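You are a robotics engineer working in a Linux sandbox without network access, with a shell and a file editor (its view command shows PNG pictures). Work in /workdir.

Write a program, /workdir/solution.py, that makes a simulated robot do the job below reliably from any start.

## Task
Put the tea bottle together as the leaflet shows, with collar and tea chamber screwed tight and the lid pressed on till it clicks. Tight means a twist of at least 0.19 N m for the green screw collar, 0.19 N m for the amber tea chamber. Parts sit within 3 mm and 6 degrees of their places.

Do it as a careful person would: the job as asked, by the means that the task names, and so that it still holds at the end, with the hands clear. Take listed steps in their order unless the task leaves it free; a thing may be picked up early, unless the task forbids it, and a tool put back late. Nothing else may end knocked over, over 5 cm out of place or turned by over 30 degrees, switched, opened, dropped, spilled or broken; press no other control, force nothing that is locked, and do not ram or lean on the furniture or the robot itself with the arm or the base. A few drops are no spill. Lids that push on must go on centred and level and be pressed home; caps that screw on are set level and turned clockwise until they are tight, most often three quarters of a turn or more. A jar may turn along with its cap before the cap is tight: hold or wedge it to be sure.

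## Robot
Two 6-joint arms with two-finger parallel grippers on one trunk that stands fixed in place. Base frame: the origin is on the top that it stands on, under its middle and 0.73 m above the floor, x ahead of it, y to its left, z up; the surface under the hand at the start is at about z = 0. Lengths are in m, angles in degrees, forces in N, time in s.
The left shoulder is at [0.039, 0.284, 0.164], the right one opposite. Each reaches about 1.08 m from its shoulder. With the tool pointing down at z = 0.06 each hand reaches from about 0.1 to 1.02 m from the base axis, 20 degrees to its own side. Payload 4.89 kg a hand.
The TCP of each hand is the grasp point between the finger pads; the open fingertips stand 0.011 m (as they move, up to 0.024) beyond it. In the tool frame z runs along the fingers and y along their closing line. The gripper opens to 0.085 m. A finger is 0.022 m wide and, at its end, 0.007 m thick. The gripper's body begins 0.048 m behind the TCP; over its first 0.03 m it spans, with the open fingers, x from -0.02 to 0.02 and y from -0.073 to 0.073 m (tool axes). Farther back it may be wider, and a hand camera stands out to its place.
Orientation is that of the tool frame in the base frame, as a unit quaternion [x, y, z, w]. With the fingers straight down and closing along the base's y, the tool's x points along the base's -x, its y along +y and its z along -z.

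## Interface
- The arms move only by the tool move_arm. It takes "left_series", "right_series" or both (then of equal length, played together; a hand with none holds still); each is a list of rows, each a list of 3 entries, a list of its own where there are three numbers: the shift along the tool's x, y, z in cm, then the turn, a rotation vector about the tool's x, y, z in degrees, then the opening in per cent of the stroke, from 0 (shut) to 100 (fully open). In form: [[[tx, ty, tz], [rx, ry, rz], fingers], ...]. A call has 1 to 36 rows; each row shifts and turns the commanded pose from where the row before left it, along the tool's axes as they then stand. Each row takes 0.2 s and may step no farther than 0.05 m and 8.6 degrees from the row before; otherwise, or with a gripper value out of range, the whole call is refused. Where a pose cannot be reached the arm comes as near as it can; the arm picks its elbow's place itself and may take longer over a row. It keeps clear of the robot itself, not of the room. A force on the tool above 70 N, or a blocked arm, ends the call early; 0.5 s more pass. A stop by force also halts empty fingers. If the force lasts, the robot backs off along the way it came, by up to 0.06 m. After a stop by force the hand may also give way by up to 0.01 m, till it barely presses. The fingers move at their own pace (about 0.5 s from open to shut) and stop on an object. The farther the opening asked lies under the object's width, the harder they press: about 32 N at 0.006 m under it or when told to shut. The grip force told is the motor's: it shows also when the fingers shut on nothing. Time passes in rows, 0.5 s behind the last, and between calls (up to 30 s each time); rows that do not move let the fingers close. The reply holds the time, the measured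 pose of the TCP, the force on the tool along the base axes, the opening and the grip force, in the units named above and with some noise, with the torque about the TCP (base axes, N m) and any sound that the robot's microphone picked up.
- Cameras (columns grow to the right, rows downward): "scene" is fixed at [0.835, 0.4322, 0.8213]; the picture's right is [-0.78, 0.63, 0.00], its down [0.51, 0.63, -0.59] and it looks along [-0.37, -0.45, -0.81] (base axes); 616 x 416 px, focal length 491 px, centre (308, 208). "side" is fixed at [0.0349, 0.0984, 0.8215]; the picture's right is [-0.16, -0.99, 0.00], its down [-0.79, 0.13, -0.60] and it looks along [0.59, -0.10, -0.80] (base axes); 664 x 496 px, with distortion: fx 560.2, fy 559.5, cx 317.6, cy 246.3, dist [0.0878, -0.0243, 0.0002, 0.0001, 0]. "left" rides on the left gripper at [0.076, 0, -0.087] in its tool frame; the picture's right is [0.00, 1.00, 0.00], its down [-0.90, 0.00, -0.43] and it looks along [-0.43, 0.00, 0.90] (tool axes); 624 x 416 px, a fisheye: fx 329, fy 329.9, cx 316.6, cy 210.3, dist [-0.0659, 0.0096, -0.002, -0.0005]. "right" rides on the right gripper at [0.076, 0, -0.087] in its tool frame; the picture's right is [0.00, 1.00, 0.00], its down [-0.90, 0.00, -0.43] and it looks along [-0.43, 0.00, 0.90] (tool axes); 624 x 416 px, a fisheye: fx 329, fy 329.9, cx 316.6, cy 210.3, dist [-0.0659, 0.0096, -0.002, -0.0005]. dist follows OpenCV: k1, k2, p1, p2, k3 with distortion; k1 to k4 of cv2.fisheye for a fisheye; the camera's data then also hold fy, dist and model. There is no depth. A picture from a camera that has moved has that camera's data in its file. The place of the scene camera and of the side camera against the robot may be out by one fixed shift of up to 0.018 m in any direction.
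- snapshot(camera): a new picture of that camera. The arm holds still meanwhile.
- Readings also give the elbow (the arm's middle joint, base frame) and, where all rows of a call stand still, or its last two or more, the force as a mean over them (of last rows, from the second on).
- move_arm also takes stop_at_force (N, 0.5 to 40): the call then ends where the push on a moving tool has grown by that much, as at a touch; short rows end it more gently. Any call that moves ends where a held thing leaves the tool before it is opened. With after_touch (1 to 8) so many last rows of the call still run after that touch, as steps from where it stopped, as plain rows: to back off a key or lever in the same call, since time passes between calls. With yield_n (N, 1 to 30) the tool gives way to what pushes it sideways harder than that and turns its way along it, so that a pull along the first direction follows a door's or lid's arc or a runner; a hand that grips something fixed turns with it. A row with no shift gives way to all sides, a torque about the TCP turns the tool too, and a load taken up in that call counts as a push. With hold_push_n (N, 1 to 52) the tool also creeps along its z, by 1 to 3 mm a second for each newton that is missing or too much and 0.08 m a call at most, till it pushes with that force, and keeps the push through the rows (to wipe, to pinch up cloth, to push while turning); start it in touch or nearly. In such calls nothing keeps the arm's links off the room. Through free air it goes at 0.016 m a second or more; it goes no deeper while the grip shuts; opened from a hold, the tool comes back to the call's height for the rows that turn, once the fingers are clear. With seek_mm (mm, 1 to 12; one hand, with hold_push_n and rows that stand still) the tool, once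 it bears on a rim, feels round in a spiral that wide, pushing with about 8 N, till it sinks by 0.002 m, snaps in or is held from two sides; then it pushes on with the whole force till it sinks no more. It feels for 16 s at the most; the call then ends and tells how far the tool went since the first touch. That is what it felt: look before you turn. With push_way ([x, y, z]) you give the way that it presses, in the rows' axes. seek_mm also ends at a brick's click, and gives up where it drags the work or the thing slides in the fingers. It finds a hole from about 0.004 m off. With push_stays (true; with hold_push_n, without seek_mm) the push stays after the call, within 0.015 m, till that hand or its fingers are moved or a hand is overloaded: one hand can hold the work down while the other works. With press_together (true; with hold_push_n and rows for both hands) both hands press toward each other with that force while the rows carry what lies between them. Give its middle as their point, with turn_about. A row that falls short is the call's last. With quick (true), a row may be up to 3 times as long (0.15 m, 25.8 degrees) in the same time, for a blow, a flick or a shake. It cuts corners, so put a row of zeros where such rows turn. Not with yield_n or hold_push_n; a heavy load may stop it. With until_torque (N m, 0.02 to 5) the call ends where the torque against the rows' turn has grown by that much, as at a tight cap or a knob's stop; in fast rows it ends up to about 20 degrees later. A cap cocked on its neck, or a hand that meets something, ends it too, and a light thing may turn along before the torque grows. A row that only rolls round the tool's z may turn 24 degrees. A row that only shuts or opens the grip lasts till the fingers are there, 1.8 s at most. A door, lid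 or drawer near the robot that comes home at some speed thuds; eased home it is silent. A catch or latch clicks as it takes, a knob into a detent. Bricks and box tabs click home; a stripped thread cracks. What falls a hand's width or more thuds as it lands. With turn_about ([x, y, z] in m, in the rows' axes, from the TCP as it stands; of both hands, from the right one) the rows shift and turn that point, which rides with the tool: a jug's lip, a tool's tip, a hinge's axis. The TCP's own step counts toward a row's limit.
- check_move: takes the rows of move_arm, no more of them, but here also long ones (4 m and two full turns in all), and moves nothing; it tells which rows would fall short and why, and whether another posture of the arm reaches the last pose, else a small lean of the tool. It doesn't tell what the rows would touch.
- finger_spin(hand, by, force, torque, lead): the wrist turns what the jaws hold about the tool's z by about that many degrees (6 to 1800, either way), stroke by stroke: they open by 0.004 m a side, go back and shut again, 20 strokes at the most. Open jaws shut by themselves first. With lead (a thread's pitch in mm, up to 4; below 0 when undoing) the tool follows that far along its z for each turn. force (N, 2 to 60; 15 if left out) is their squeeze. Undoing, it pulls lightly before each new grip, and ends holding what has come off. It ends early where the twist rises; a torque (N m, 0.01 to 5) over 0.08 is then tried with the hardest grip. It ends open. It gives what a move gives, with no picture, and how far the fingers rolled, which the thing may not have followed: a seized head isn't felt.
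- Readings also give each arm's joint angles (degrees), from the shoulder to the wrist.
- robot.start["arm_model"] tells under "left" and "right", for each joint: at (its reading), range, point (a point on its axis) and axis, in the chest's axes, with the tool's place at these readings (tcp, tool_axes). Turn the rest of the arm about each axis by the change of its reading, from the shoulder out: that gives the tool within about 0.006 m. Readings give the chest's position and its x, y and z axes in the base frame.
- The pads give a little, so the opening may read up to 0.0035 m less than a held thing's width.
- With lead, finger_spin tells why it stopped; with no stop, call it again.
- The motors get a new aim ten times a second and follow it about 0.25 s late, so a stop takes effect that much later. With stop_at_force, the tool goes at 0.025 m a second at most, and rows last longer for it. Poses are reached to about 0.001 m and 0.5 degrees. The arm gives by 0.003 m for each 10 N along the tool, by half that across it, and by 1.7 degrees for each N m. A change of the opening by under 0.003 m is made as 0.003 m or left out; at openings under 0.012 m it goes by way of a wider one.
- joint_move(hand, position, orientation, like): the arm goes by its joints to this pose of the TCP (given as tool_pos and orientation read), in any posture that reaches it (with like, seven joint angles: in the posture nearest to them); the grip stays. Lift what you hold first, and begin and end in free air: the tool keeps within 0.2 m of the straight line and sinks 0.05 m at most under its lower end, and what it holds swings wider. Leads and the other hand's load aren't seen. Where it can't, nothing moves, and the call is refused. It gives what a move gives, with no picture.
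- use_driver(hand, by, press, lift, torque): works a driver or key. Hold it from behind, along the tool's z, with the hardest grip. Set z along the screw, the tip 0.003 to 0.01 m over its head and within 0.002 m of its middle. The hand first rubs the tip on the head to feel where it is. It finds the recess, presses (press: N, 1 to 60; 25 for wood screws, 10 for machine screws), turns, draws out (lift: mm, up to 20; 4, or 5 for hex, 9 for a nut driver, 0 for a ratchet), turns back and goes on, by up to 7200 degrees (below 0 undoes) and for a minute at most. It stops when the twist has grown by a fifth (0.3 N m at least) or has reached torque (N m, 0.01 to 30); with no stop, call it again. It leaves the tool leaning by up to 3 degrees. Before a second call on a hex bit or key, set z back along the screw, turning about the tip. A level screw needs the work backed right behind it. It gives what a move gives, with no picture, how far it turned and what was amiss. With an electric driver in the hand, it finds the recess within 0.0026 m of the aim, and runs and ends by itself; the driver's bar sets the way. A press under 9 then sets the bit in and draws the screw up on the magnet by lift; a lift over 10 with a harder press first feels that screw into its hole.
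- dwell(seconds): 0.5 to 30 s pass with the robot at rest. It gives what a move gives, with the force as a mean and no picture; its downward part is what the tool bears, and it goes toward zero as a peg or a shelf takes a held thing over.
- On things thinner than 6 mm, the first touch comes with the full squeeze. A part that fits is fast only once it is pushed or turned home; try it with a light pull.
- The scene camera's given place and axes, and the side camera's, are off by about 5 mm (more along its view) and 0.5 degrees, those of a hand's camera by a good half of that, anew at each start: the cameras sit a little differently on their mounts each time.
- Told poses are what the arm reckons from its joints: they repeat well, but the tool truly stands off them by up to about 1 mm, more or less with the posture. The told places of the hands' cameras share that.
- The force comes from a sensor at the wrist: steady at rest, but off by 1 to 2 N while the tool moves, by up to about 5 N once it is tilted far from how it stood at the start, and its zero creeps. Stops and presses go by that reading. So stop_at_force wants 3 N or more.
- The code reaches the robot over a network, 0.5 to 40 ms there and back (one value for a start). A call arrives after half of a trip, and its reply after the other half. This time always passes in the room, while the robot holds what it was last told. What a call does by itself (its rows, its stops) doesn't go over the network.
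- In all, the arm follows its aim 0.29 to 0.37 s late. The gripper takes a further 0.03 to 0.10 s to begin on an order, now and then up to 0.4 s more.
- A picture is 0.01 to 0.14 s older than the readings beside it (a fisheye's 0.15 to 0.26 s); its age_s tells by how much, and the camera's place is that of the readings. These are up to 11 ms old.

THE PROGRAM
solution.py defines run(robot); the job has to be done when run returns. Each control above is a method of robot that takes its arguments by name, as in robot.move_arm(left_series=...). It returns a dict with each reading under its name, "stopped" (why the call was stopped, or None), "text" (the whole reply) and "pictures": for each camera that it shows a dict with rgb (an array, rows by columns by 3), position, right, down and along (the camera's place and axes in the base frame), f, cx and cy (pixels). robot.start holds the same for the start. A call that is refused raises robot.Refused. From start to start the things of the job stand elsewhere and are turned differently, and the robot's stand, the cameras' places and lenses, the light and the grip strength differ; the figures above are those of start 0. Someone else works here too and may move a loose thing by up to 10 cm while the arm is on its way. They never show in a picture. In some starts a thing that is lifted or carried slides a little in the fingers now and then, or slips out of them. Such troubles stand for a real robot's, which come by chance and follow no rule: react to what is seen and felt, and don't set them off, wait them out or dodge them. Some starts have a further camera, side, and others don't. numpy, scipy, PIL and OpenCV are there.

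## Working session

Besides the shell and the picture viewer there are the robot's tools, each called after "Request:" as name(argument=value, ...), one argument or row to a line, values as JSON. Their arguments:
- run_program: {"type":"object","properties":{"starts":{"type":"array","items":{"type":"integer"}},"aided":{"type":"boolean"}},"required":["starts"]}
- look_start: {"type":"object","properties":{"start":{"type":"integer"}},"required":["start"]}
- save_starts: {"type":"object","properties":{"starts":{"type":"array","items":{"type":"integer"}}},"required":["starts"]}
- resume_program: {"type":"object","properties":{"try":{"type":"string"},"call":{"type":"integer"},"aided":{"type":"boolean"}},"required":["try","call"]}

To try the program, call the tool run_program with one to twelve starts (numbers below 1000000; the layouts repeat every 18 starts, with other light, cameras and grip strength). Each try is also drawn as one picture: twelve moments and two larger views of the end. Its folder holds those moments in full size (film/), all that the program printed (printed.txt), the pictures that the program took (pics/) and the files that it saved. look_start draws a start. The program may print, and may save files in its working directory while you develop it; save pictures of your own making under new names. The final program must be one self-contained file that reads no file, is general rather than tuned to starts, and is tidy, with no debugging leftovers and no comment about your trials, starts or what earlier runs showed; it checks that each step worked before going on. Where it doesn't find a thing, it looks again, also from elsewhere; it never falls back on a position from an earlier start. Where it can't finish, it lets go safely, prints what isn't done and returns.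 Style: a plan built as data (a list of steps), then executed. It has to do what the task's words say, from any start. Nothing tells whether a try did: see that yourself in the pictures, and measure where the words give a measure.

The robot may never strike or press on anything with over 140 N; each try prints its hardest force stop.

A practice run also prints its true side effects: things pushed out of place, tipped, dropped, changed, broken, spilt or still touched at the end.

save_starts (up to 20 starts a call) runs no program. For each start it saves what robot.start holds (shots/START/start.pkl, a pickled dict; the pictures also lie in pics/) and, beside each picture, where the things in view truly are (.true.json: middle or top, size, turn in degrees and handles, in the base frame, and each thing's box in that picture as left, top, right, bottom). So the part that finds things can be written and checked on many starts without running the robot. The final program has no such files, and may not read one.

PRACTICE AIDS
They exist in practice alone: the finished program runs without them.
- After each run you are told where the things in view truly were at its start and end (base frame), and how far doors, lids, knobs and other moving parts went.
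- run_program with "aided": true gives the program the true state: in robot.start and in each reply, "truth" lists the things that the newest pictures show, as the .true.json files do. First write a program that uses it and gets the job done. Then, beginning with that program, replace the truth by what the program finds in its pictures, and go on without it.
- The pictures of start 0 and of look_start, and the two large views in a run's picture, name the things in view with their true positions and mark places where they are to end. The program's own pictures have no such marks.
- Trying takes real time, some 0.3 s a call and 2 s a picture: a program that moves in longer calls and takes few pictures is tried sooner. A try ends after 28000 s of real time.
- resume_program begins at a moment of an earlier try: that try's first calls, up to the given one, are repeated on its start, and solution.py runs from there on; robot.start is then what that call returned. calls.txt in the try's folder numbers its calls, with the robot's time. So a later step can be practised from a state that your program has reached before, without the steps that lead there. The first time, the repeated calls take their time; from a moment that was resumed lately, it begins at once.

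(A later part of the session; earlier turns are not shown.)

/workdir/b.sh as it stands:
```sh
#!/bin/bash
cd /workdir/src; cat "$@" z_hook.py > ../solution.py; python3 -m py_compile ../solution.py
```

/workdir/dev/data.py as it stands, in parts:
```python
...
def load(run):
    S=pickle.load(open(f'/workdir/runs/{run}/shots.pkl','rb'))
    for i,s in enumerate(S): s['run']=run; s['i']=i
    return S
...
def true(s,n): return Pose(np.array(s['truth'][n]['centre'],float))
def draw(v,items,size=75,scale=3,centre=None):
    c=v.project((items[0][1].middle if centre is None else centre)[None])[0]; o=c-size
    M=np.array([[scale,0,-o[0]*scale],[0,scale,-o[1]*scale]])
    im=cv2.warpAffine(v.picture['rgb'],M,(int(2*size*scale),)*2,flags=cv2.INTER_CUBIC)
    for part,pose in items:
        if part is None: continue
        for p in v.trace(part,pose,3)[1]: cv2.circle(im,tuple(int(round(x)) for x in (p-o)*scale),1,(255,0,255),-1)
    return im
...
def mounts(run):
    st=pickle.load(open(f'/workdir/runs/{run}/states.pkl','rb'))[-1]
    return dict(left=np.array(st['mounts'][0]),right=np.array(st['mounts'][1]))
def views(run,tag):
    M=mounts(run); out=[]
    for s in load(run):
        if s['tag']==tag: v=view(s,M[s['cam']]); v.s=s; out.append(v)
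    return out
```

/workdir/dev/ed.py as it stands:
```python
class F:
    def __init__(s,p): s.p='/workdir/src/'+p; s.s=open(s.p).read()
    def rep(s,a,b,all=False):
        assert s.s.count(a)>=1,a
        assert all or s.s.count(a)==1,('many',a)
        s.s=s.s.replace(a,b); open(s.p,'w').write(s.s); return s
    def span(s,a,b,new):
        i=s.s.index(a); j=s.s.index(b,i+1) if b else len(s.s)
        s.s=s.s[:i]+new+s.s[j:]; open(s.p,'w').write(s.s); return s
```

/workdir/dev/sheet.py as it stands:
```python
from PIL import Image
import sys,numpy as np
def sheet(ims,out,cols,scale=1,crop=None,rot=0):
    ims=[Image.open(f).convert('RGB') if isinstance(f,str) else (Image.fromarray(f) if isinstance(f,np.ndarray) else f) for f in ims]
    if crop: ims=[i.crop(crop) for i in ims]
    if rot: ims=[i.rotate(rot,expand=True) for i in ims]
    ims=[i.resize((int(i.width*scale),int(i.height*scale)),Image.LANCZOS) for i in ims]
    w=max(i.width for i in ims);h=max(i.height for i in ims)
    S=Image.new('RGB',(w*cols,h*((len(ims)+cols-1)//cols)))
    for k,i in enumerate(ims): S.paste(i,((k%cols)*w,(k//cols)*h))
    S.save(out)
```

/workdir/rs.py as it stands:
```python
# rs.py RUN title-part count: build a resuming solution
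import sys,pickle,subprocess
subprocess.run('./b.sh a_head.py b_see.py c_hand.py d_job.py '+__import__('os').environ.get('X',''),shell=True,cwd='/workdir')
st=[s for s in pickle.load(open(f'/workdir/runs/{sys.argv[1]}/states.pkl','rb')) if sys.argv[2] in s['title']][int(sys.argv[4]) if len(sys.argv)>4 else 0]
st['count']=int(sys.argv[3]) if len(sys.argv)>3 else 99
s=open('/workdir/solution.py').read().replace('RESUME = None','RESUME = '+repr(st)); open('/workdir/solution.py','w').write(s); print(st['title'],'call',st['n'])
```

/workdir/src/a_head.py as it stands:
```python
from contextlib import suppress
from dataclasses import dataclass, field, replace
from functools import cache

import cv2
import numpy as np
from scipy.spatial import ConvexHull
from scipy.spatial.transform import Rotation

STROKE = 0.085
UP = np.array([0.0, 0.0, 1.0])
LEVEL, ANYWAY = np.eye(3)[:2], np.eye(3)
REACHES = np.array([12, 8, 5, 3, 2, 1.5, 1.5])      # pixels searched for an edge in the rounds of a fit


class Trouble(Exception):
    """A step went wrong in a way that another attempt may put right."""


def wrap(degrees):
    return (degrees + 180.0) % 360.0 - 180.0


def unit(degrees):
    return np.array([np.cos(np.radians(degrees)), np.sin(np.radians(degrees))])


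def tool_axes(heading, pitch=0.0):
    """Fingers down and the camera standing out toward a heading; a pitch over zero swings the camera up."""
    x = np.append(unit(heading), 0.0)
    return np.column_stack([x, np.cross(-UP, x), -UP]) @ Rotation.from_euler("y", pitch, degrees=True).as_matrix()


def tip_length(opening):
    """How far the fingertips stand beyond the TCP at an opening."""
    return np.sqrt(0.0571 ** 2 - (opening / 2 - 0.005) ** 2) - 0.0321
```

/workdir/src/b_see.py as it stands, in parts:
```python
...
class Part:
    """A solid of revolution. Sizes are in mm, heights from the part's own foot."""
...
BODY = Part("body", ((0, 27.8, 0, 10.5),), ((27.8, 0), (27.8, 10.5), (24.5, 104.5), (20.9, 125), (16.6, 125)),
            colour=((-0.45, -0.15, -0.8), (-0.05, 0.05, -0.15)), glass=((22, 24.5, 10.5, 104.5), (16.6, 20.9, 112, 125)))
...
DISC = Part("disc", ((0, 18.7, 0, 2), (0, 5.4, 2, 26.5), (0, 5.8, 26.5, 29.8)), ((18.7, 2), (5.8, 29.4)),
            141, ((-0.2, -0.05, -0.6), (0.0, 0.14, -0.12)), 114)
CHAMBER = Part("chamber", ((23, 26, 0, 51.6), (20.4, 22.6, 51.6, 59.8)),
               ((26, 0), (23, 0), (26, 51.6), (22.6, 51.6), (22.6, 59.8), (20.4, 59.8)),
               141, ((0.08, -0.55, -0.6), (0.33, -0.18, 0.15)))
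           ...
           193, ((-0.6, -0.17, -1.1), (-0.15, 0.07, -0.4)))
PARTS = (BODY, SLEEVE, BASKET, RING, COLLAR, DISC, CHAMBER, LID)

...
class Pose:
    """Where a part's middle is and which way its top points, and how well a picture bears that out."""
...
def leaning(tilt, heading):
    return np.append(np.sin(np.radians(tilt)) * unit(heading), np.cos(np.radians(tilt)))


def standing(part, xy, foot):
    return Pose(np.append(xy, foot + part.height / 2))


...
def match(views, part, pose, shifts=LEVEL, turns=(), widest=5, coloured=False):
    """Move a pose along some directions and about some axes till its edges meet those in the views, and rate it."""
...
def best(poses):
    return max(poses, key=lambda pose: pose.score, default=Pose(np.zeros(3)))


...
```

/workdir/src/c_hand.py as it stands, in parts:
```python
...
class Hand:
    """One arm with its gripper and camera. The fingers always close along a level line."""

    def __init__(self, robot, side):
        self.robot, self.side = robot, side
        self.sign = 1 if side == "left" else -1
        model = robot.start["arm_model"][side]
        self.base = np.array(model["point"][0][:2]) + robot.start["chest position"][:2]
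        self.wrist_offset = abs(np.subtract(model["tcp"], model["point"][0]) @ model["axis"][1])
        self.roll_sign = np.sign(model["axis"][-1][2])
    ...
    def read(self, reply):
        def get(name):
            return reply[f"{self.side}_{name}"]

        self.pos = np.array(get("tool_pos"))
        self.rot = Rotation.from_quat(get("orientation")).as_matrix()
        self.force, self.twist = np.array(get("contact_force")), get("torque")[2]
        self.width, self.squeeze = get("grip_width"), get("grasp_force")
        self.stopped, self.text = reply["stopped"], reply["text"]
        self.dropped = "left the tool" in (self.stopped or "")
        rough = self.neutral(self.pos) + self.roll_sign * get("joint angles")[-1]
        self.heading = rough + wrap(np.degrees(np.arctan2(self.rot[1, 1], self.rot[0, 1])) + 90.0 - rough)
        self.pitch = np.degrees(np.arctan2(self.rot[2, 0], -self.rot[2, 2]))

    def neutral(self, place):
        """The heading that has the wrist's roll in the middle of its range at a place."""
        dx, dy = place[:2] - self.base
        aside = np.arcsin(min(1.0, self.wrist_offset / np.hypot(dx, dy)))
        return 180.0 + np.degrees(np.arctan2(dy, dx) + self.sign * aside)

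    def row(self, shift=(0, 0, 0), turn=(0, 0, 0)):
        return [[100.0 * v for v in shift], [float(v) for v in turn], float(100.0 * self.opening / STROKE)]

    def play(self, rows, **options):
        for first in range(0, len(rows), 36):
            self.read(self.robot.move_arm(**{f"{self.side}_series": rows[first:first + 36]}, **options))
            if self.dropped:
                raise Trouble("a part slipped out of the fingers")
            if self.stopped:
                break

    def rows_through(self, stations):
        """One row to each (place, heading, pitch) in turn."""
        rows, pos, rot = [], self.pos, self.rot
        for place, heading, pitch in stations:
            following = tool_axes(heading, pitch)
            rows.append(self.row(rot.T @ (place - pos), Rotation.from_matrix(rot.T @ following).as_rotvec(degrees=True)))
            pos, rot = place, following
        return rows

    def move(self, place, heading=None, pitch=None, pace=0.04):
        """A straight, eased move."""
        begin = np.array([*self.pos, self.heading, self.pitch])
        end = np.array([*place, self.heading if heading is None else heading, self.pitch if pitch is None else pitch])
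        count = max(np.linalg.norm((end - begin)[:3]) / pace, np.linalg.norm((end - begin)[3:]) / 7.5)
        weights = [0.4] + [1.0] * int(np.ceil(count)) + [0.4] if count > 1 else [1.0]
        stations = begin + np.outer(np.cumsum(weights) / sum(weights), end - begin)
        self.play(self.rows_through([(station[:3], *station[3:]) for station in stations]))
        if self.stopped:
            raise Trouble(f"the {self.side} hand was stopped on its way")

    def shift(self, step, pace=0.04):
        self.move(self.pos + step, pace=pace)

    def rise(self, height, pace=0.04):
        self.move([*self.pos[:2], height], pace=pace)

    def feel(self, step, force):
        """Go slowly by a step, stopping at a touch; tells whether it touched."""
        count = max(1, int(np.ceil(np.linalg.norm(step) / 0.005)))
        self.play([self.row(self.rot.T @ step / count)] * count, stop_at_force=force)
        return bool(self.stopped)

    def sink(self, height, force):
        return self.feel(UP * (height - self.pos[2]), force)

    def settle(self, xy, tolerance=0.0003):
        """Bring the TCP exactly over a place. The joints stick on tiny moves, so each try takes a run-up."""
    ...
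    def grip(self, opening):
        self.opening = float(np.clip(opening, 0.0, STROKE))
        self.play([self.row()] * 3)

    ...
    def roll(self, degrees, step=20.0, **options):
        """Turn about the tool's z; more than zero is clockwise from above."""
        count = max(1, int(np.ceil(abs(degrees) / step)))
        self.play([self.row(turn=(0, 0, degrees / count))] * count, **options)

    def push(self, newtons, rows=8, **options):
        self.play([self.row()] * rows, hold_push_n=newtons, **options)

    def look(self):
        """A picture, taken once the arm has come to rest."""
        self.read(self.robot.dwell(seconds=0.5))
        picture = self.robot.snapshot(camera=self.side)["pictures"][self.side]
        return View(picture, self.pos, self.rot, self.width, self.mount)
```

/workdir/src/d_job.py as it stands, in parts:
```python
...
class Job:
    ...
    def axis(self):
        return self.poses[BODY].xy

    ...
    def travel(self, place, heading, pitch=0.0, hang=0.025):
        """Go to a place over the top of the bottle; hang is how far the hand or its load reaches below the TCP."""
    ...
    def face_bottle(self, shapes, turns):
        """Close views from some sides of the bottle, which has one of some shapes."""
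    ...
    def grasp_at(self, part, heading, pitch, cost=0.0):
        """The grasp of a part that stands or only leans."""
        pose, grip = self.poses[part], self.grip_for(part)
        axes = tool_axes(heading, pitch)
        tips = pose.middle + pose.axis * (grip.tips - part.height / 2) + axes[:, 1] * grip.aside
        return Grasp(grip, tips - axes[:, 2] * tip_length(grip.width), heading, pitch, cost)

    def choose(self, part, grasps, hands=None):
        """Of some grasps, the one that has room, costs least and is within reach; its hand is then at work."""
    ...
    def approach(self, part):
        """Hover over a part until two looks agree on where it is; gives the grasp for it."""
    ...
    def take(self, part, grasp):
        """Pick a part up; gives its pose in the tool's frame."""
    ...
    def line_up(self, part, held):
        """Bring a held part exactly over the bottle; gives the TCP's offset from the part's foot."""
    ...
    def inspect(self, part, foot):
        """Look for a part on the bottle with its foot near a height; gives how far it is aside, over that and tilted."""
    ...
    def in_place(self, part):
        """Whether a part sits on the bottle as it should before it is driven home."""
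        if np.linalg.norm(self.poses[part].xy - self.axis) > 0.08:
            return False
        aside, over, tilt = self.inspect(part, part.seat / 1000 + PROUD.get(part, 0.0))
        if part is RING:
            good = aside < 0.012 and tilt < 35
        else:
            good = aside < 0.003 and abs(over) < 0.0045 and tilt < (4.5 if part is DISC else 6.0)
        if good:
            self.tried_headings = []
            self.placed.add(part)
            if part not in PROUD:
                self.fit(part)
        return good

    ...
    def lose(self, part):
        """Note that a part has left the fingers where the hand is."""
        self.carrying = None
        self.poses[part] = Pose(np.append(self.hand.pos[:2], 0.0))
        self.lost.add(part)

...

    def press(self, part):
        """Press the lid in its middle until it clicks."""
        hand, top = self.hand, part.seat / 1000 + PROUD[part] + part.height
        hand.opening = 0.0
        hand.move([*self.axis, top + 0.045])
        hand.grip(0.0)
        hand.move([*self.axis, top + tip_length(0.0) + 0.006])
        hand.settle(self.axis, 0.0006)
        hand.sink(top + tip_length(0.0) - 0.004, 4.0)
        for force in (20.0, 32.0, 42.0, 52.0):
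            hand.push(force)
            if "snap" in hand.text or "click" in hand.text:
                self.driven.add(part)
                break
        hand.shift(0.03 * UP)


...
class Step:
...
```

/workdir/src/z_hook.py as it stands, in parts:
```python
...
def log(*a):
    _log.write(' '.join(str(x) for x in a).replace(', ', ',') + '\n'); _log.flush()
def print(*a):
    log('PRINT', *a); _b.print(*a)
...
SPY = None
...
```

View /workdir/v/a.png

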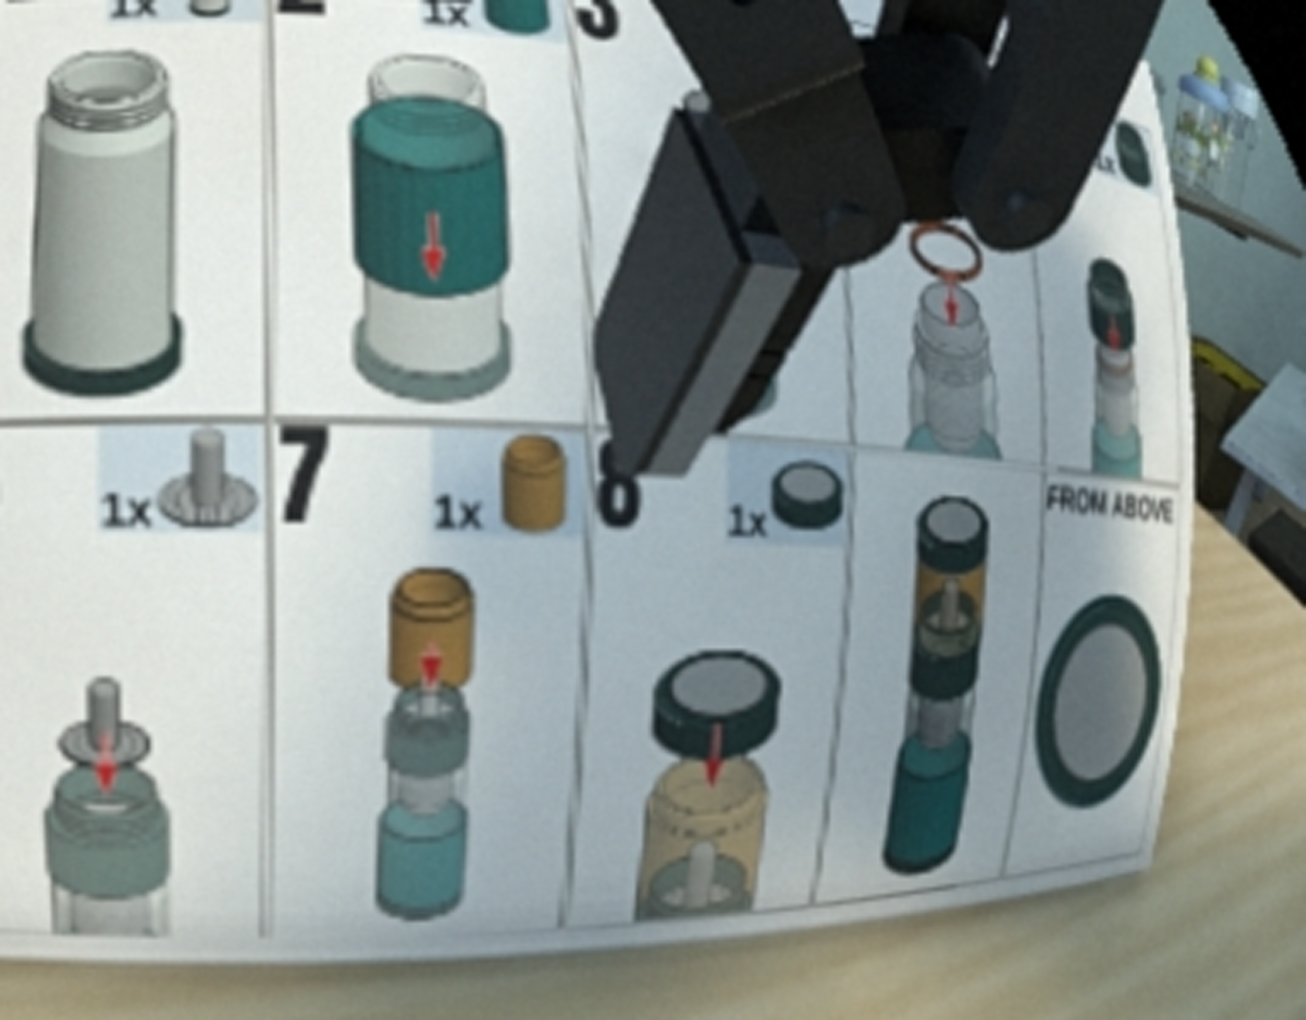

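```bash
cd /workdir/dev && cat > t1.py <<'E'
from data import *
ims=[]
for run in ('028_start4','028_start3','028_start2','028_start7'):
    vs=views(run,'inspect chamber')
    for v in vs[-2:]: ims.append(draw(v,[(None,Pose(true(v.s,'chamber').middle+[0,0,0.01]))],size=80,scale=2.2))
sheet(ims,'../v/a.png',4)
E
python3 t1.py
```

```text
(no output)
```

View /workdir/v/a.png

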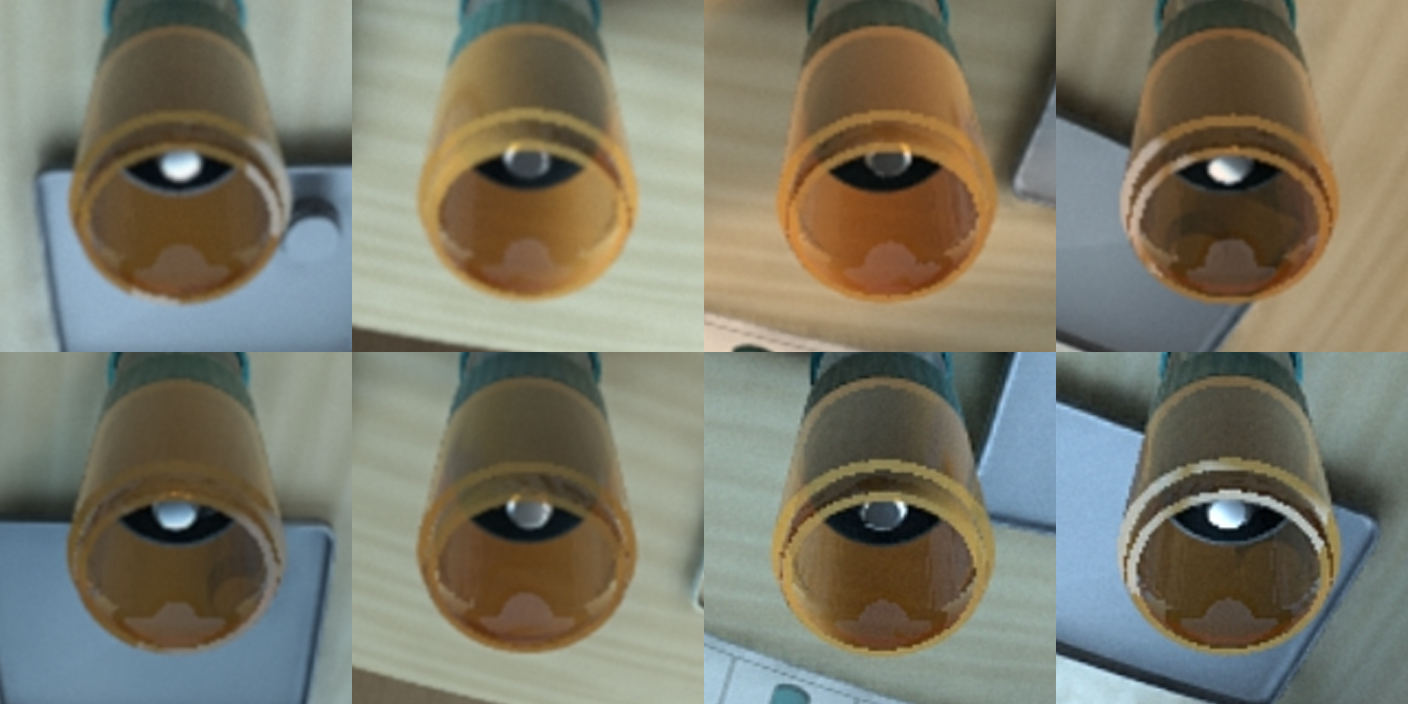

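```bash
cd /workdir; cat > src/x8.py <<'E'

def peer(self):
    hand = self.hand
    hand.opening = 0.0
    heading = hand.neutral(self.axis)
    self.travel([*(self.axis - 0.07 * unit(heading)), 0.235], heading)
    hand.grip(0.06)
    view = hand.look()
    rim = match([view], CHAMBER, standing(CHAMBER, self.axis, 0.141), widest=8)
    self.poses[BODY] = standing(BODY, rim.xy, 0.0)
    d = best(match([view], DISC, Pose(np.append(rim.xy, 0.156), ax), LEVEL, LEVEL, 5) for ax in [UP] + [leaning(5, h) for h in (0, 90, 180, 270)])
    off = (d.middle + d.axis * 0.015)[:2] - rim.xy
    log('PEER tilt %.1f lean %.0f sc %.2f' % (d.tilt, d.lean, d.score), np.round(off * 1000, 1), 'true', SPY.T('disc')['tilt'], SPY.T('disc')['foot_top_z'])
    return d, off

def disc_test(self, part):
    hand = self.hand
    T = lambda: SPY.T('disc')['tilt']
    for k, how in enumerate('PDPDPD'):
        d, off = peer(self)
        for mode in ('spoil', how):
            hand.grip(0.0)
            hand.move([*(self.axis), 0.235]); hand.settle(self.axis, 0.0005)
            hand.move([*hand.pos[:2], 0.215], pace=0.01)
            hand.play([hand.row(hand.rot.T @ [0, 0, -0.0012])] * 20, stop_at_force=3.0)
            z = hand.pos[2]; ts = [T()]
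            step = {'spoil': 0.004 * unit(70 * k), 'P': 0 * off, 'D': -off}[mode]
            hand.play([hand.row()] * 3 + [hand.row(hand.rot.T @ np.append(step, 0) / 4)] * 4 + [hand.row()] * 2, hold_push_n=4.0 if mode != 'P' else 7.0); ts.append(T())
            hand.rise(hand.pos[2] + 0.004); ts.append(T())
            hand.rise(0.235); ts.append(T())
            log('RESULT', mode, 'z %.1f' % (z * 1000), ts)
            if mode == 'spoil': d, off = peer(self)
    peer(self)
Job.disc_test = disc_test
PLAN = [Step("set the lid on the chamber", "disc_test", DISC)]
E
cat >> rs.py <<'E'
calls=[l.split() for l in open(f'/workdir/runs/{sys.argv[1]}/calls.txt')]
print('resume at',max(int(c[0]) for c in calls if c[0].isdigit() and int(c[0])<=st['n'] and c[-1] in('dwell','move_arm')))
E
X=x8.py python3 rs.py 028_start4 "set the lid" 1
```

```text
set the lid on the chamber call 518
resume at 517
```

Request:
resume_program(
  try="028_start4",
  call=517,
  aided=true,
)

```text
start 4: the program ran to its end; ended at 972 s after 185 calls; force stops 0; side effects: none; picture: runs/030_start4/film.png
truly, at the start (base frame, m): tea bottle body middle [0.44, -0.064, 0.063], turned 115.0 degrees; teal grip sleeve middle [0.423, -0.289, 0.034], turned 91.0 degrees; steel strainer basket middle [0.421, -0.213, 0.038], turned 91.0 degrees; orange seal ring middle [0.521, -0.211, 0.021], turned 91.0 degrees; steel sieve disc middle [0.495, 0.188, 0.022], turned 94.0 degrees; green screw collar middle [0.5, 0.112, 0.028], turned 94.0 degrees; amber tea chamber middle [0.4, 0.106, 0.037], turned 94.0 degrees; tea bottle lid middle [0.395, 0.182, 0.015], turned 94.0 degrees; cream tea bottle tray middle [0.448, 0.147, 0.007], turned 94.0 degrees; grey tea bottle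 tray middle [0.472, -0.25, 0.012], turned 91.0 degrees; tea bottle leaflet middle [0.176, -0.099, 0.133], turned 96.0 degrees
truly, at the end (base frame, m): tea bottle body middle [0.446, -0.071, 0.063], turned 93.0 degrees; teal grip sleeve middle [0.446, -0.071, 0.038], turned 57.0 degrees; steel strainer basket middle [0.446, -0.072, 0.107], turned 82.0 degrees; steel sieve disc middle [0.447, -0.071, 0.156], turned 65.0 degrees; green screw collar middle [0.446, -0.071, 0.134], turned 26.0 degrees; amber tea chamber middle [0.446, -0.071, 0.171], turned 84.0 degrees; tea bottle lid middle [0.395, 0.182, 0.015], turned 94.0 degrees; grey tea bottle tray middle [0.472, -0.25, 0.012], turned 91.0 degrees; cream tea bottle tray middle [0.448, 0.147, 0.007], turned 94.0 degrees; tea bottle leaflet middle [0.176, -0.099, 0.133], turned 96.0 degrees
the bottle is put together
```

```bash
cd /workdir; grep 'RESULT\|PEER\|PRINT' runs/030_start4/log.txt | sed 's/  */ /g' | cut -c1-130;  grep -v snap runs/030_start4/log.txt | sed -n 5,30p | cut -c1-150
```

```text
PEER tilt 1.8 lean -62 sc 0.42 [ 0.6 -0.1] true 2 [0.139,0.172]
RESULT spoil z 195.1 [2,3,2,2]
PEER tilt 1.9 lean -85 sc 0.43 [ 0.2 -0.3] true 2 [0.139,0.172]
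RESULT P z 195.1 [2,2,2,2]
PEER tilt 0.9 lean -51 sc 0.40 [0.6 0.2] true 2 [0.139,0.172]
RESULT spoil z 195.1 [3,8,6,6]
PEER tilt 11.2 lean 29 sc 0.41 [2. 1.6] true 6 [0.138,0.174]
RESULT D z 195.2 [6,3,3,4]
PEER tilt 10.1 lean 13 sc 0.40 [1.6 1.3] true 4 [0.139,0.172]
RESULT spoil z 194.9 [4,4,4,4]
PEER tilt 3.2 lean 20 sc 0.41 [1.2 1.3] true 4 [0.138,0.173]
RESULT P z 194.9 [4,5,5,5]
PEER tilt 2.5 lean 22 sc 0.41 [1.2 1.2] true 5 [0.138,0.173]
RESULT spoil z 195.2 [5,3,4,4]
PEER tilt 2.3 lean 22 sc 0.45 [1.1 1. ] true 4 [0.139,0.173]
RESULT D z 195.1 [5,3,4,4]
PEER tilt 1.7 lean 26 sc 0.40 [0.7 1.1] true 4 [0.139,0.173]
RESULT spoil z 195.3 [4,2,7,7]
PEER tilt 0.1 lean 136 sc 0.38 [-0.2 0.9] true 7 [0.138,0.173]
RESULT P z 195.2 [6,5,5,5]
PEER tilt 10.5 lean 28 sc 0.44 [1.8 1.6] true 5 [0.138,0.173]
RESULT spoil z 195.1 [5,6,5,5]
PEER tilt 4.7 lean 20 sc 0.40 [1.7 1.5] true 5 [0.138,0.173]
RESULT D z 194.9 [6,5,6,6]
PEER tilt 1.1 lean 173 sc 0.36 [-0.7 0.9] true 6 [0.138,0.173]
PRINT the bottle is put together
PEER tilt 1.8 lean -62 sc 0.42 [ 0.6 -0.1] true 2 [0.139,0.172]
#525 t711 L n3 | 500.6 -115.8 234.8 h140 l0.5 F[-0.6,0.1,-0.9] T0.03 c0.0 w0.0 g32.4 
#526 t712 L n4 | 446.4 -72.2 235.3 h140 l0.6 F[0.0,0.1,-0.3] T0.02 c0.0 w0.0 g32.7 
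#527 t714 L n5 | 446.5 -72.0 215.4 h140 l0.5 F[-0.4,0.4,-0.6] T0.03 c0.0 w0.0 g32.6 
#528 t718 L n20 saf=3.0| 446.4 -71.8 195.1 h140 l0.5 F[-0.6,0.4,1.3] T0.02 c0.0 w0.0 g33.4 r20: TOUCH
#529 t721 L n9 push=4.0| 449.6 -72.5 195.5 h140 l0.5 F[-1.6,0.3,4.2] T0.00 c0.0 w0.0 g33.1 
     ~ basket [0.448,-0.072,0.107] tilt 1 yaw 82.0
     ~ disc [0.449,-0.072,0.156] tilt 3 yaw 68.0
     ~ collar [0.449,-0.072,0.134] tilt 1 yaw 26.0
     ~ chamber [0.449,-0.072,0.171] tilt 1 yaw 84.0
#530 t722 L n1 | 449.9 -72.3 197.5 h140 l0.5 F[-0.5,0.1,-0.7] T0.02 c0.0 w0.0 g33.1 
     ~ basket [0.446,-0.071,0.107] tilt 0 yaw 82.0
     ~ disc [0.446,-0.071,0.156] tilt 2 yaw 68.0
     ~ collar [0.446,-0.071,0.134] tilt 0 yaw 26.0
     ~ chamber [0.446,-0.071,0.171] tilt 0 yaw 84.0
#531 t722 L n1 | 449.6 -71.9 235.3 h140 l0.5 F[-0.3,0.0,-1.1] T0.02 c0.0 w0.0 g32.8 
RESULT spoil z 195.1 [2,3,2,2]
#532 t723 L n1 | 449.7 -72.4 250.6 h140 l0.5 F[-0.4,-0.1,-1.2] T0.00 c0.0 w0.0 g32.8 
#533 t725 L n4 | 500.0 -116.5 250.2 h141 l0.3 F[-0.1,0.1,-1.2] T0.03 c0.0 w0.0 g33.0 
#534 t726 L n1 | 500.7 -117.0 235.1 h140 l0.3 F[-0.5,-0.1,-0.6] T0.03 c0.0 w0.0 g32.8 
#535 t727 L n3 | 500.8 -117.1 235.1 h140 l0.3 F[-0.5,-0.6,-0.8] T0.02 c60.0 w60.3 g0.0 
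PEER tilt 1.9 lean -85 sc 0.43 [ 0.2 -0.3] true 2 [0.139,0.172]
#538 t730 L n3 | 500.7 -117.1 235.0 h140 l0.2 F[-0.6,-0.4,-0.8] T0.02 c0.0 w0.0 g31.0 
#539 t731 L n4 | 445.8 -70.8 235.2 h140 l0.4 F[-0.4,-0.1,-0.6] T0.02 c0.0 w0.0 g31.3 
#540 t733 L n3 | 445.9 -72.5 235.2 h140 l0.3 F[-0.6,-0.1,-0.8] T0.03 c0.0 w0.0 g30.8 
#541 t734 L n3 | 446.4 -71.8 234.6 h140 l0.3 F[-0.3,-0.1,-0.3] T0.02 c0.0 w0.0 g31.4 
```

```bash
cd /workdir; cat > src/x8.py <<'E'

def disc_test(self, part):
    for k, how in enumerate([12, 25, 12, 25, 40, 12, 25, 40, 25, 12]):
        hand = self.hand
        held = self.take(part, self.choose(part, [self.grasp_at(part, 100 + 47 * k % 120, 0.0)], [hand]) if k else self.approach(part))
        hand = self.hand
        offset = self.line_up(part, held)
        hand.sink(0.141 + offset[2] - 0.008, 4.0)
        T = lambda: SPY.T('disc')['tilt']
        ts = [T()]; z = hand.pos[2]; xy = hand.pos[:2]
        hand.push(how, 10); ts.append(T()); z2 = hand.pos[2]; F = hand.force; zc = SPY.T('disc')['centre'][2]
        hand.grip(0.03); ts.append(T())
        hand.shift(0.015 * UP); ts.append(T())
        js = []
        for d in (0.0015, -0.0015):
            hand.opening = 0.066
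            hand.move([*self.axis, 0.2], hand.neutral(self.axis) + (40 if d > 0 else -40), 0.0)
            hand.move([*(self.axis + d * hand.rot[:2, 1]), 0.155])
            hand.grip(0.043); hand.roll(24.0, 12.0); hand.roll(-24.0, 12.0); hand.grip(0.066)
            self.poses[BODY] = standing(BODY, hand.pos[:2], 0.0)
            hand.rise(0.2); js.append(T())
        log('RESULT', how, 'dz %.1f' % ((z2 - z) * 1000), F, zc, ts, js, SPY.T('disc')['centre'][2])
        self.lose(part); self.inspect(part, 0.141)
Job.disc_test = disc_test
PLAN = [Step("lay the disc in the collar", "disc_test", DISC)]
ATTEMPTS = 1
E
X=x8.py python3 rs.py 028_start4 "lay the disc" 1
```

```text
lay the disc in the collar call 347
resume at 346
```

Request:
resume_program(
  try="028_start4",
  call=346,
  aided=true,
)

```text
start 4: the program ran to its end; ended at 1109 s after 451 calls; force stops 0; side effects: none; picture: runs/031_start4/film.png
truly, at the start (base frame, m): tea bottle body middle [0.44, -0.064, 0.063], turned 115.0 degrees; teal grip sleeve middle [0.423, -0.289, 0.034], turned 91.0 degrees; steel strainer basket middle [0.421, -0.213, 0.038], turned 91.0 degrees; orange seal ring middle [0.521, -0.211, 0.021], turned 91.0 degrees; steel sieve disc middle [0.495, 0.188, 0.022], turned 94.0 degrees; green screw collar middle [0.5, 0.112, 0.028], turned 94.0 degrees; amber tea chamber middle [0.4, 0.106, 0.037], turned 94.0 degrees; tea bottle lid middle [0.395, 0.182, 0.015], turned 94.0 degrees; cream tea bottle tray middle [0.448, 0.147, 0.007], turned 94.0 degrees; grey tea bottle tray middle [0.472, -0.25, 0.012], turned 91.0 degrees; tea bottle leaflet middle [0.176, -0.099, 0.133], turned 96.0 degrees
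truly, at the end (base frame, m): tea bottle body middle [0.341, -0.168, 0.027], turned 170.0 degrees; teal grip sleeve middle [0.358, -0.151, 0.028], turned -47.0 degrees; steel strainer basket middle [0.308, -0.198, 0.026], turned -53.0 degrees; steel sieve disc middle [0.264, -0.24, 0.024], turned -146.0 degrees; green screw collar middle [0.289, -0.216, 0.026], turned -47.0 degrees; amber tea chamber middle [0.4, 0.106, 0.037], turned 94.0 degrees; tea bottle lid middle [0.395, 0.182, 0.015], turned 94.0 degrees; grey tea bottle tray middle [0.473, -0.25, 0.012], turned 91.0 degrees; cream tea bottle tray middle [0.448, 0.147, 0.007], turned 94.0 degrees; tea bottle leaflet middle [0.158, -0.1, 0.133], turned 94.0 degrees
lay the disc in the collar: the body is nowhere to be seen
not done: lay the disc in the collar
```

```bash
cd /workdir; grep 'RESULT\|PEER\|PRINT' runs/031_start4/log.txt | sed 's/  */ /g' | cut -c1-130
```

```text
RESULT 12 dz -0.4 [ 0.5 -0.9 10.3] 0.156 [1,2,4,4] [6,6] 0.156
RESULT 25 dz -5.6 [-2.9 3.5 21. ] 0.156 [4,2,7,7] [7,7] 0.156
RESULT 12 dz -0.2 [-1.2 2.1 13. ] 0.156 [1,2,2,2] [2,3] 0.156
RESULT 25 dz -5.6 [-1.1 1.7 21. ] 0.156 [2,2,4,4] [7,7] 0.156
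RESULT 40 dz -15.3 [-3.3 3.4 39.3] 0.156 [1,3,7,8] [2,1] 0.156
RESULT 12 dz -0.1 [-1.5 1.5 13.1] 0.156 [1,1,1,1] [2,3] 0.156
RESULT 25 dz -5.6 [-1.3 2.6 21.5] 0.156 [2,3,2,2] [3,7] 0.156
RESULT 40 dz -15.2 [-4.5 4.9 37. ] 0.156 [1,1,2,2] [51,51] 0.026
PRINT lay the disc in the collar: the body is nowhere to be seen
PRINT not done: lay the disc in the collar
```

```bash
cd /workdir/dev && cat > t1.py <<'E'
from data import *
M=mounts('028_start4'); S=load('030_start4')
KNOB=Part("knob",((0,5.8,0,3),),((5.8,3),))
MOUTH=Part("mouth",((19.8,20.9,0,0.2),),((19.8,0.2),(20.9,0.2)))
ims=[]
for s in S:
    v=view(s,M[s['cam']]); T=s['truth']
    c=match([v],CHAMBER,true(s,'chamber'),widest=8)
    m=match([v],MOUTH,standing(MOUTH,c.xy,0.1548),widest=3)
    k=best(match([v],KNOB,standing(KNOB,c.xy+[dx,dy],0.1674),widest=5) for dx in(-.0015,.0015) for dy in (-.0015,.0015))
    print(T['disc']['tilt'],'knob-cham',(k.xy-c.xy)*1000,'%.1f'%(np.linalg.norm(k.xy-c.xy)*1000),'knob-mouth',(k.xy-m.xy)*1000,'%.1f'%(np.linalg.norm(k.xy-m.xy)*1000),'%.2f %.2f %.2f'%(c.score,m.score,k.score))
    ims.append(draw(v,[(KNOB,k),(MOUTH,m)],size=62,scale=2.4))
sheet(ims[:10],'../v/a.png',5)
E
python3 t1.py
```

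```text
2 knob-cham [-1.5 -1.5] 2.1 knob-mouth [-1.61 -1.89] 2.5 0.39 0.53 0.00
2 knob-cham [-1.5 -1.5] 2.1 knob-mouth [-1.59 -1.44] 2.1 0.44 0.55 0.00
2 knob-cham [-1.5 -1.5] 2.1 knob-mouth [-1.85 -1.7 ] 2.5 0.42 0.56 0.00
6 knob-cham [-1.5 -1.5] 2.1 knob-mouth [-1.7  -1.66] 2.4 0.41 0.55 0.00
4 knob-cham [-1.5 -1.5] 2.1 knob-mouth [-1.66 -1.82] 2.5 0.40 0.53 0.00
4 knob-cham [-1.5 -1.5] 2.1 knob-mouth [-1.74 -1.76] 2.5 0.42 0.56 0.00
5 knob-cham [-1.5 -1.5] 2.1 knob-mouth [-1.78 -1.76] 2.5 0.42 0.55 0.00
4 knob-cham [-1.5 -1.5] 2.1 knob-mouth [-1.83 -1.72] 2.5 0.42 0.54 0.00
4 knob-cham [-1.5 -1.5] 2.1 knob-mouth [-1.55 -1.63] 2.2 0.40 0.54 0.00
7 knob-cham [-1.5 -1.5] 2.1 knob-mouth [-1.69 -1.88] 2.5 0.41 0.54 0.00
5 knob-cham [-1.5 -1.5] 2.1 knob-mouth [-1.45 -1.6 ] 2.2 0.42 0.55 0.00
5 knob-cham [-1.5 -1.5] 2.1 knob-mouth [-1.71 -1.78] 2.5 0.41 0.54 0.00
6 knob-cham [-1.5 -1.5] 2.1 knob-mouth [-1.81 -1.75] 2.5 0.42 0.55 0.00
```

View /workdir/v/a.png

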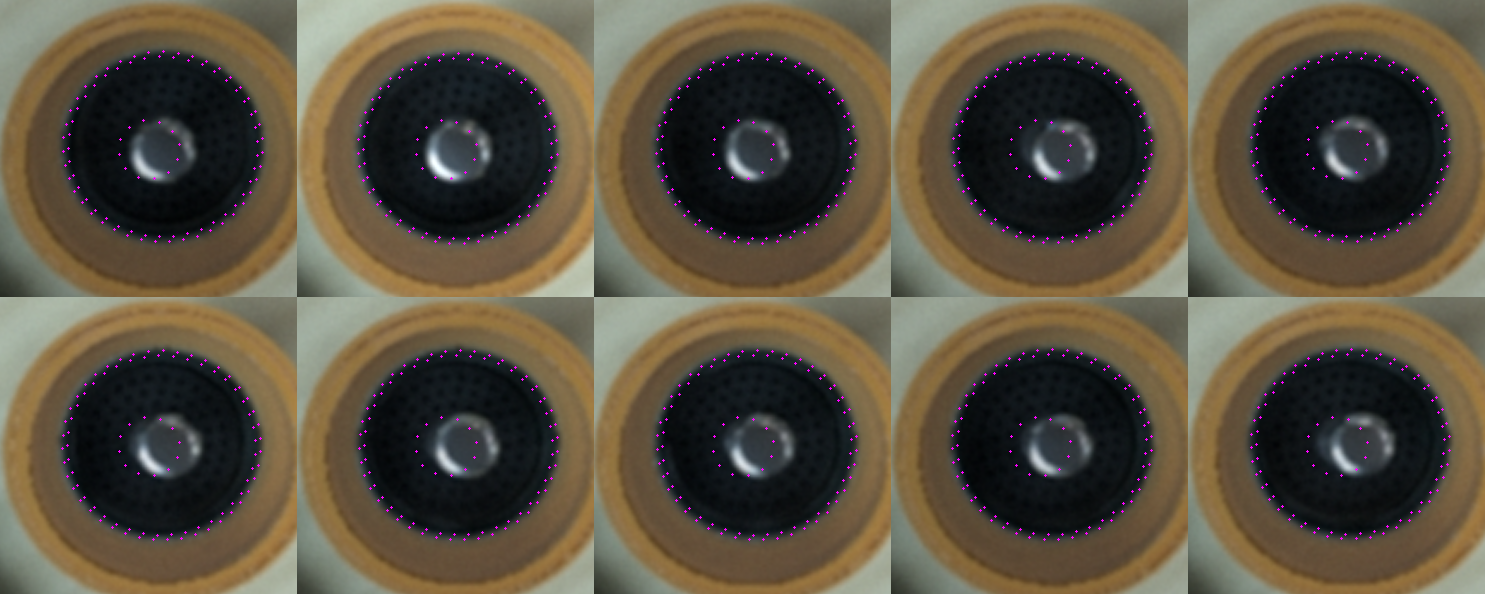

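```bash
cd /workdir/dev && sed -i 's/KNOB=Part("knob",((0,5.8,0,3),),((5.8,3),))/KNOB=Part("knob",((0,5.8,0,3),),((6.0,2.9),(6.1,2.2)))/' t1.py && python3 t1.py
```

```text
2 knob-cham [0.56 0.19] 0.6 knob-mouth [ 0.45 -0.21] 0.5 0.39 0.53 0.67
2 knob-cham [ 0.33 -0.1 ] 0.3 knob-mouth [ 0.24 -0.03] 0.2 0.44 0.55 0.67
2 knob-cham [0.39 0.26] 0.5 knob-mouth [0.04 0.07] 0.1 0.42 0.56 0.68
6 knob-cham [1.85 1.76] 2.6 knob-mouth [1.65 1.59] 2.3 0.41 0.55 0.69
4 knob-cham [1.02 1.25] 1.6 knob-mouth [0.85 0.93] 1.3 0.40 0.53 0.60
4 knob-cham [1.12 1.34] 1.8 knob-mouth [0.88 1.08] 1.4 0.42 0.56 0.66
5 knob-cham [1.19 1.43] 1.9 knob-mouth [0.91 1.17] 1.5 0.42 0.55 0.67
4 knob-cham [0.95 1.14] 1.5 knob-mouth [0.62 0.92] 1.1 0.42 0.54 0.65
4 knob-cham [0.88 1.31] 1.6 knob-mouth [0.84 1.17] 1.4 0.40 0.54 0.66
7 knob-cham [1.36 2.43] 2.8 knob-mouth [1.17 2.05] 2.4 0.41 0.54 0.69
5 knob-cham [1.24 1.77] 2.2 knob-mouth [1.29 1.67] 2.1 0.42 0.55 0.68
5 knob-cham [1.24 1.74] 2.1 knob-mouth [1.03 1.46] 1.8 0.41 0.54 0.66
6 knob-cham [1.35 1.93] 2.4 knob-mouth [1.04 1.68] 2.0 0.42 0.55 0.66
```

```bash
cd /workdir/dev && cat > e1.py <<'E'
from ed import F
f=F('a_head.py')
f.span("def tool_axes(","def tip_length",'''def tool_axes(heading, pitch=0.0, bank=0.0):
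    """Fingers down and the camera standing out toward a heading; pitch swings the camera up, bank the +y finger."""
    x = np.append(unit(heading), 0.0)
    swing = Rotation.from_euler("YX", [pitch, -bank], degrees=True).as_matrix()
    return np.column_stack([x, np.cross(-UP, x), -UP]) @ swing


''')
f=F('b_see.py')
f.rep('''PARTS = (BODY''','''KNOB = Part("knob", ((0, 5.8, 0, 3),), ((6.0, 2.9), (6.1, 2.2)), 167.4)     # the top of the disc's stem
PARTS = (BODY''')
f=F('c_hand.py')
f.rep('''"""One arm with its gripper and camera. The fingers always close along a level line."""''','''"""One arm with its gripper and camera."""''')
f.rep('''-self.rot[2, 2]))
''','''-self.rot[2, 2]))
        self.bank = np.degrees(np.arcsin(self.rot[2, 1]))
''')
f.rep('''        for place, heading, pitch in stations:
            following = tool_axes(heading, pitch)''','''        for place, *angles in stations:
            following = tool_axes(*angles)''')
f.rep('''"""One row to each (place, heading, pitch) in turn."""''','''"""One row to each station in turn; a station is a place and the tool's angles."""''')
f.rep('''    def move(self, place, heading=None, pitch=None, pace=0.04):
        """A straight, eased move."""
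        begin = np.array([*self.pos, self.heading, self.pitch])
        end = np.array([*place, self.heading if heading is None else heading, self.pitch if pitch is None else pitch])
''','''    def move(self, place, heading=None, pitch=None, bank=0.0, pace=0.04):
        """A straight, eased move."""
        begin = np.array([*self.pos, self.heading, self.pitch, self.bank])
        end = np.array([*place, self.heading if heading is None else heading, self.pitch if pitch is None else pitch, bank])
''')
f=F('d_job.py')
f.rep("tilt < (4.5 if part is DISC else 6.0)","tilt < 6.0")
f.rep('''    def press(self, part):''','''    def knob_offset(self):
        """How far the disc's knob stands off the bottle's axis, seen from straight above through the chamber."""
        hand = self.hand
        for turn in (0.0, 60.0, -60.0):
            hand.opening, heading = STROKE, hand.neutral(self.axis) + turn
            self.travel([*(self.axis - 0.07 * unit(heading)), self.bottle.height + 0.04], heading, hang=0.015)
            views = [hand.look()]
            rim = match(views, CHAMBER, standing(CHAMBER, self.axis, CHAMBER.seat / 1000), widest=8)
            knob = best(match(views, KNOB, standing(KNOB, rim.xy + 0.002 * unit(way), KNOB.seat / 1000))
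                        for way in range(0, 360, 90))
            if rim.score > 0.28 and knob.score > 0.35:
                self.poses[BODY] = standing(BODY, rim.xy, 0.0)
                return knob.xy - rim.xy
            self.face_bottle([self.bottle], [turn])
        raise Trouble("the disc's knob doesn't show")

    def straighten(self, part):
        """The loose disc may tip in its seat as the chamber is screwed on: one slanted finger pushes its knob back."""
        hand, top = self.hand, KNOB.seat / 1000 + KNOB.height
        for allowed in (0.0014, 0.0014, 0.0017, 0.002):
            offset = self.knob_offset()
            if np.linalg.norm(offset) < allowed:
                return
            lean = np.degrees(np.arctan2(offset[1], offset[0]))
            side = 1 if abs(wrap(lean + 90.0 - hand.neutral(self.axis))) < 90 else -1
            heading = hand.neutral(self.axis) + wrap(lean + 90.0 * side - hand.neutral(self.axis))
            axes, outward = tool_axes(heading, 0.0, 20.0 * side), np.append(unit(lean), 0.0)
            pad = axes @ [0.0, side * STROKE / 2, tip_length(STROKE) - 0.0035]
            goal = np.append(self.axis, top) + KNOB.radius * outward - pad
            beside = goal + 0.0045 * outward
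            above = beside - 0.045 * axes[:, 2]
            hand.move([*hand.pos[:2], above[2] + 0.04])
            hand.move(above + 0.04 * UP, heading, 0.0, 20.0 * side)
            hand.move(above, bank=20.0 * side, pace=0.015)
            if not hand.feel(beside - hand.pos, 3.0):
                hand.feel(goal - hand.pos, 3.0)
                hand.feel(beside - hand.pos, 3.0)
            hand.move(above, bank=20.0 * side, pace=0.015)
            hand.move(above + 0.04 * UP, bank=20.0 * side)
        raise Trouble(f"the {part.name} stays askew")

    def press(self, part):''')
f.rep('''    Step("set the lid on''','''    Step("see that the disc is still level", "straighten", DISC),
    Step("set the lid on''')
E
python3 e1.py; cd ..; cat > src/x8.py <<'E'

def disc_test(self, part):
    hand = self.hand
    T = lambda: SPY.T('disc')['tilt']
    ko = Job.knob_offset
    def spy(self):
        o = ko(self); log('RESULT   knob', np.round(o * 1000, 1), '%.1f' % (np.linalg.norm(o) * 1000), 'true', T()); return o
    Job.knob_offset = spy
    for k in range(7):
        self.straighten(part)
        log('RESULT straight', T())
        # spoil it with the same finger
        fake = [0.003 * unit(100 * k), np.zeros(2)]
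        ko(self); true_axis = self.axis.copy()
        self.poses[BODY] = standing(BODY, true_axis - 0.003 * unit(100 * k), 0.0)
        Job.knob_offset = lambda self: fake.pop(0)
        self.straighten(part); Job.knob_offset = spy
        self.poses[BODY] = standing(BODY, true_axis, 0.0)
        log('RESULT spoilt', T())
    self.straighten(part)
Job.disc_test = disc_test
PLAN = [Step("set the lid on the chamber", "disc_test", DISC)]
ATTEMPTS = 1
E
X=x8.py python3 rs.py 028_start4 "set the lid" 1
```

```text
set the lid on the chamber call 518
resume at 517
```

Request:
resume_program(
  try="028_start4",
  call=517,
  aided=true,
)

```text
start 4: the program ran to its end; ended at 869 s after 135 calls; force stops 0; side effects: none; picture: runs/032_start4/film.png
truly, at the start (base frame, m): tea bottle body middle [0.44, -0.064, 0.063], turned 115.0 degrees; teal grip sleeve middle [0.423, -0.289, 0.034], turned 91.0 degrees; steel strainer basket middle [0.421, -0.213, 0.038], turned 91.0 degrees; orange seal ring middle [0.521, -0.211, 0.021], turned 91.0 degrees; steel sieve disc middle [0.495, 0.188, 0.022], turned 94.0 degrees; green screw collar middle [0.5, 0.112, 0.028], turned 94.0 degrees; amber tea chamber middle [0.4, 0.106, 0.037], turned 94.0 degrees; tea bottle lid middle [0.395, 0.182, 0.015], turned 94.0 degrees; cream tea bottle tray middle [0.448, 0.147, 0.007], turned 94.0 degrees; grey tea bottle tray middle [0.472, -0.25, 0.012], turned 91.0 degrees; tea bottle leaflet middle [0.176, -0.099, 0.133], turned 96.0 degrees
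truly, at the end (base frame, m): tea bottle body middle [0.446, -0.071, 0.063], turned 93.0 degrees; teal grip sleeve middle [0.446, -0.071, 0.038], turned 57.0 degrees; steel strainer basket middle [0.446, -0.071, 0.107], turned 82.0 degrees; steel sieve disc middle [0.446, -0.071, 0.156], turned 73.0 degrees; green screw collar middle [0.446, -0.071, 0.134], turned 26.0 degrees; amber tea chamber middle [0.446, -0.071, 0.171], turned 84.0 degrees; tea bottle lid middle [0.395, 0.182, 0.015], turned 94.0 degrees; grey tea bottle tray middle [0.472, -0.25, 0.012], turned 91.0 degrees; cream tea bottle tray middle [0.448, 0.147, 0.007], turned 94.0 degrees; tea bottle leaflet middle [0.176, -0.099, 0.133], turned 96.0 degrees
the bottle is put together
```

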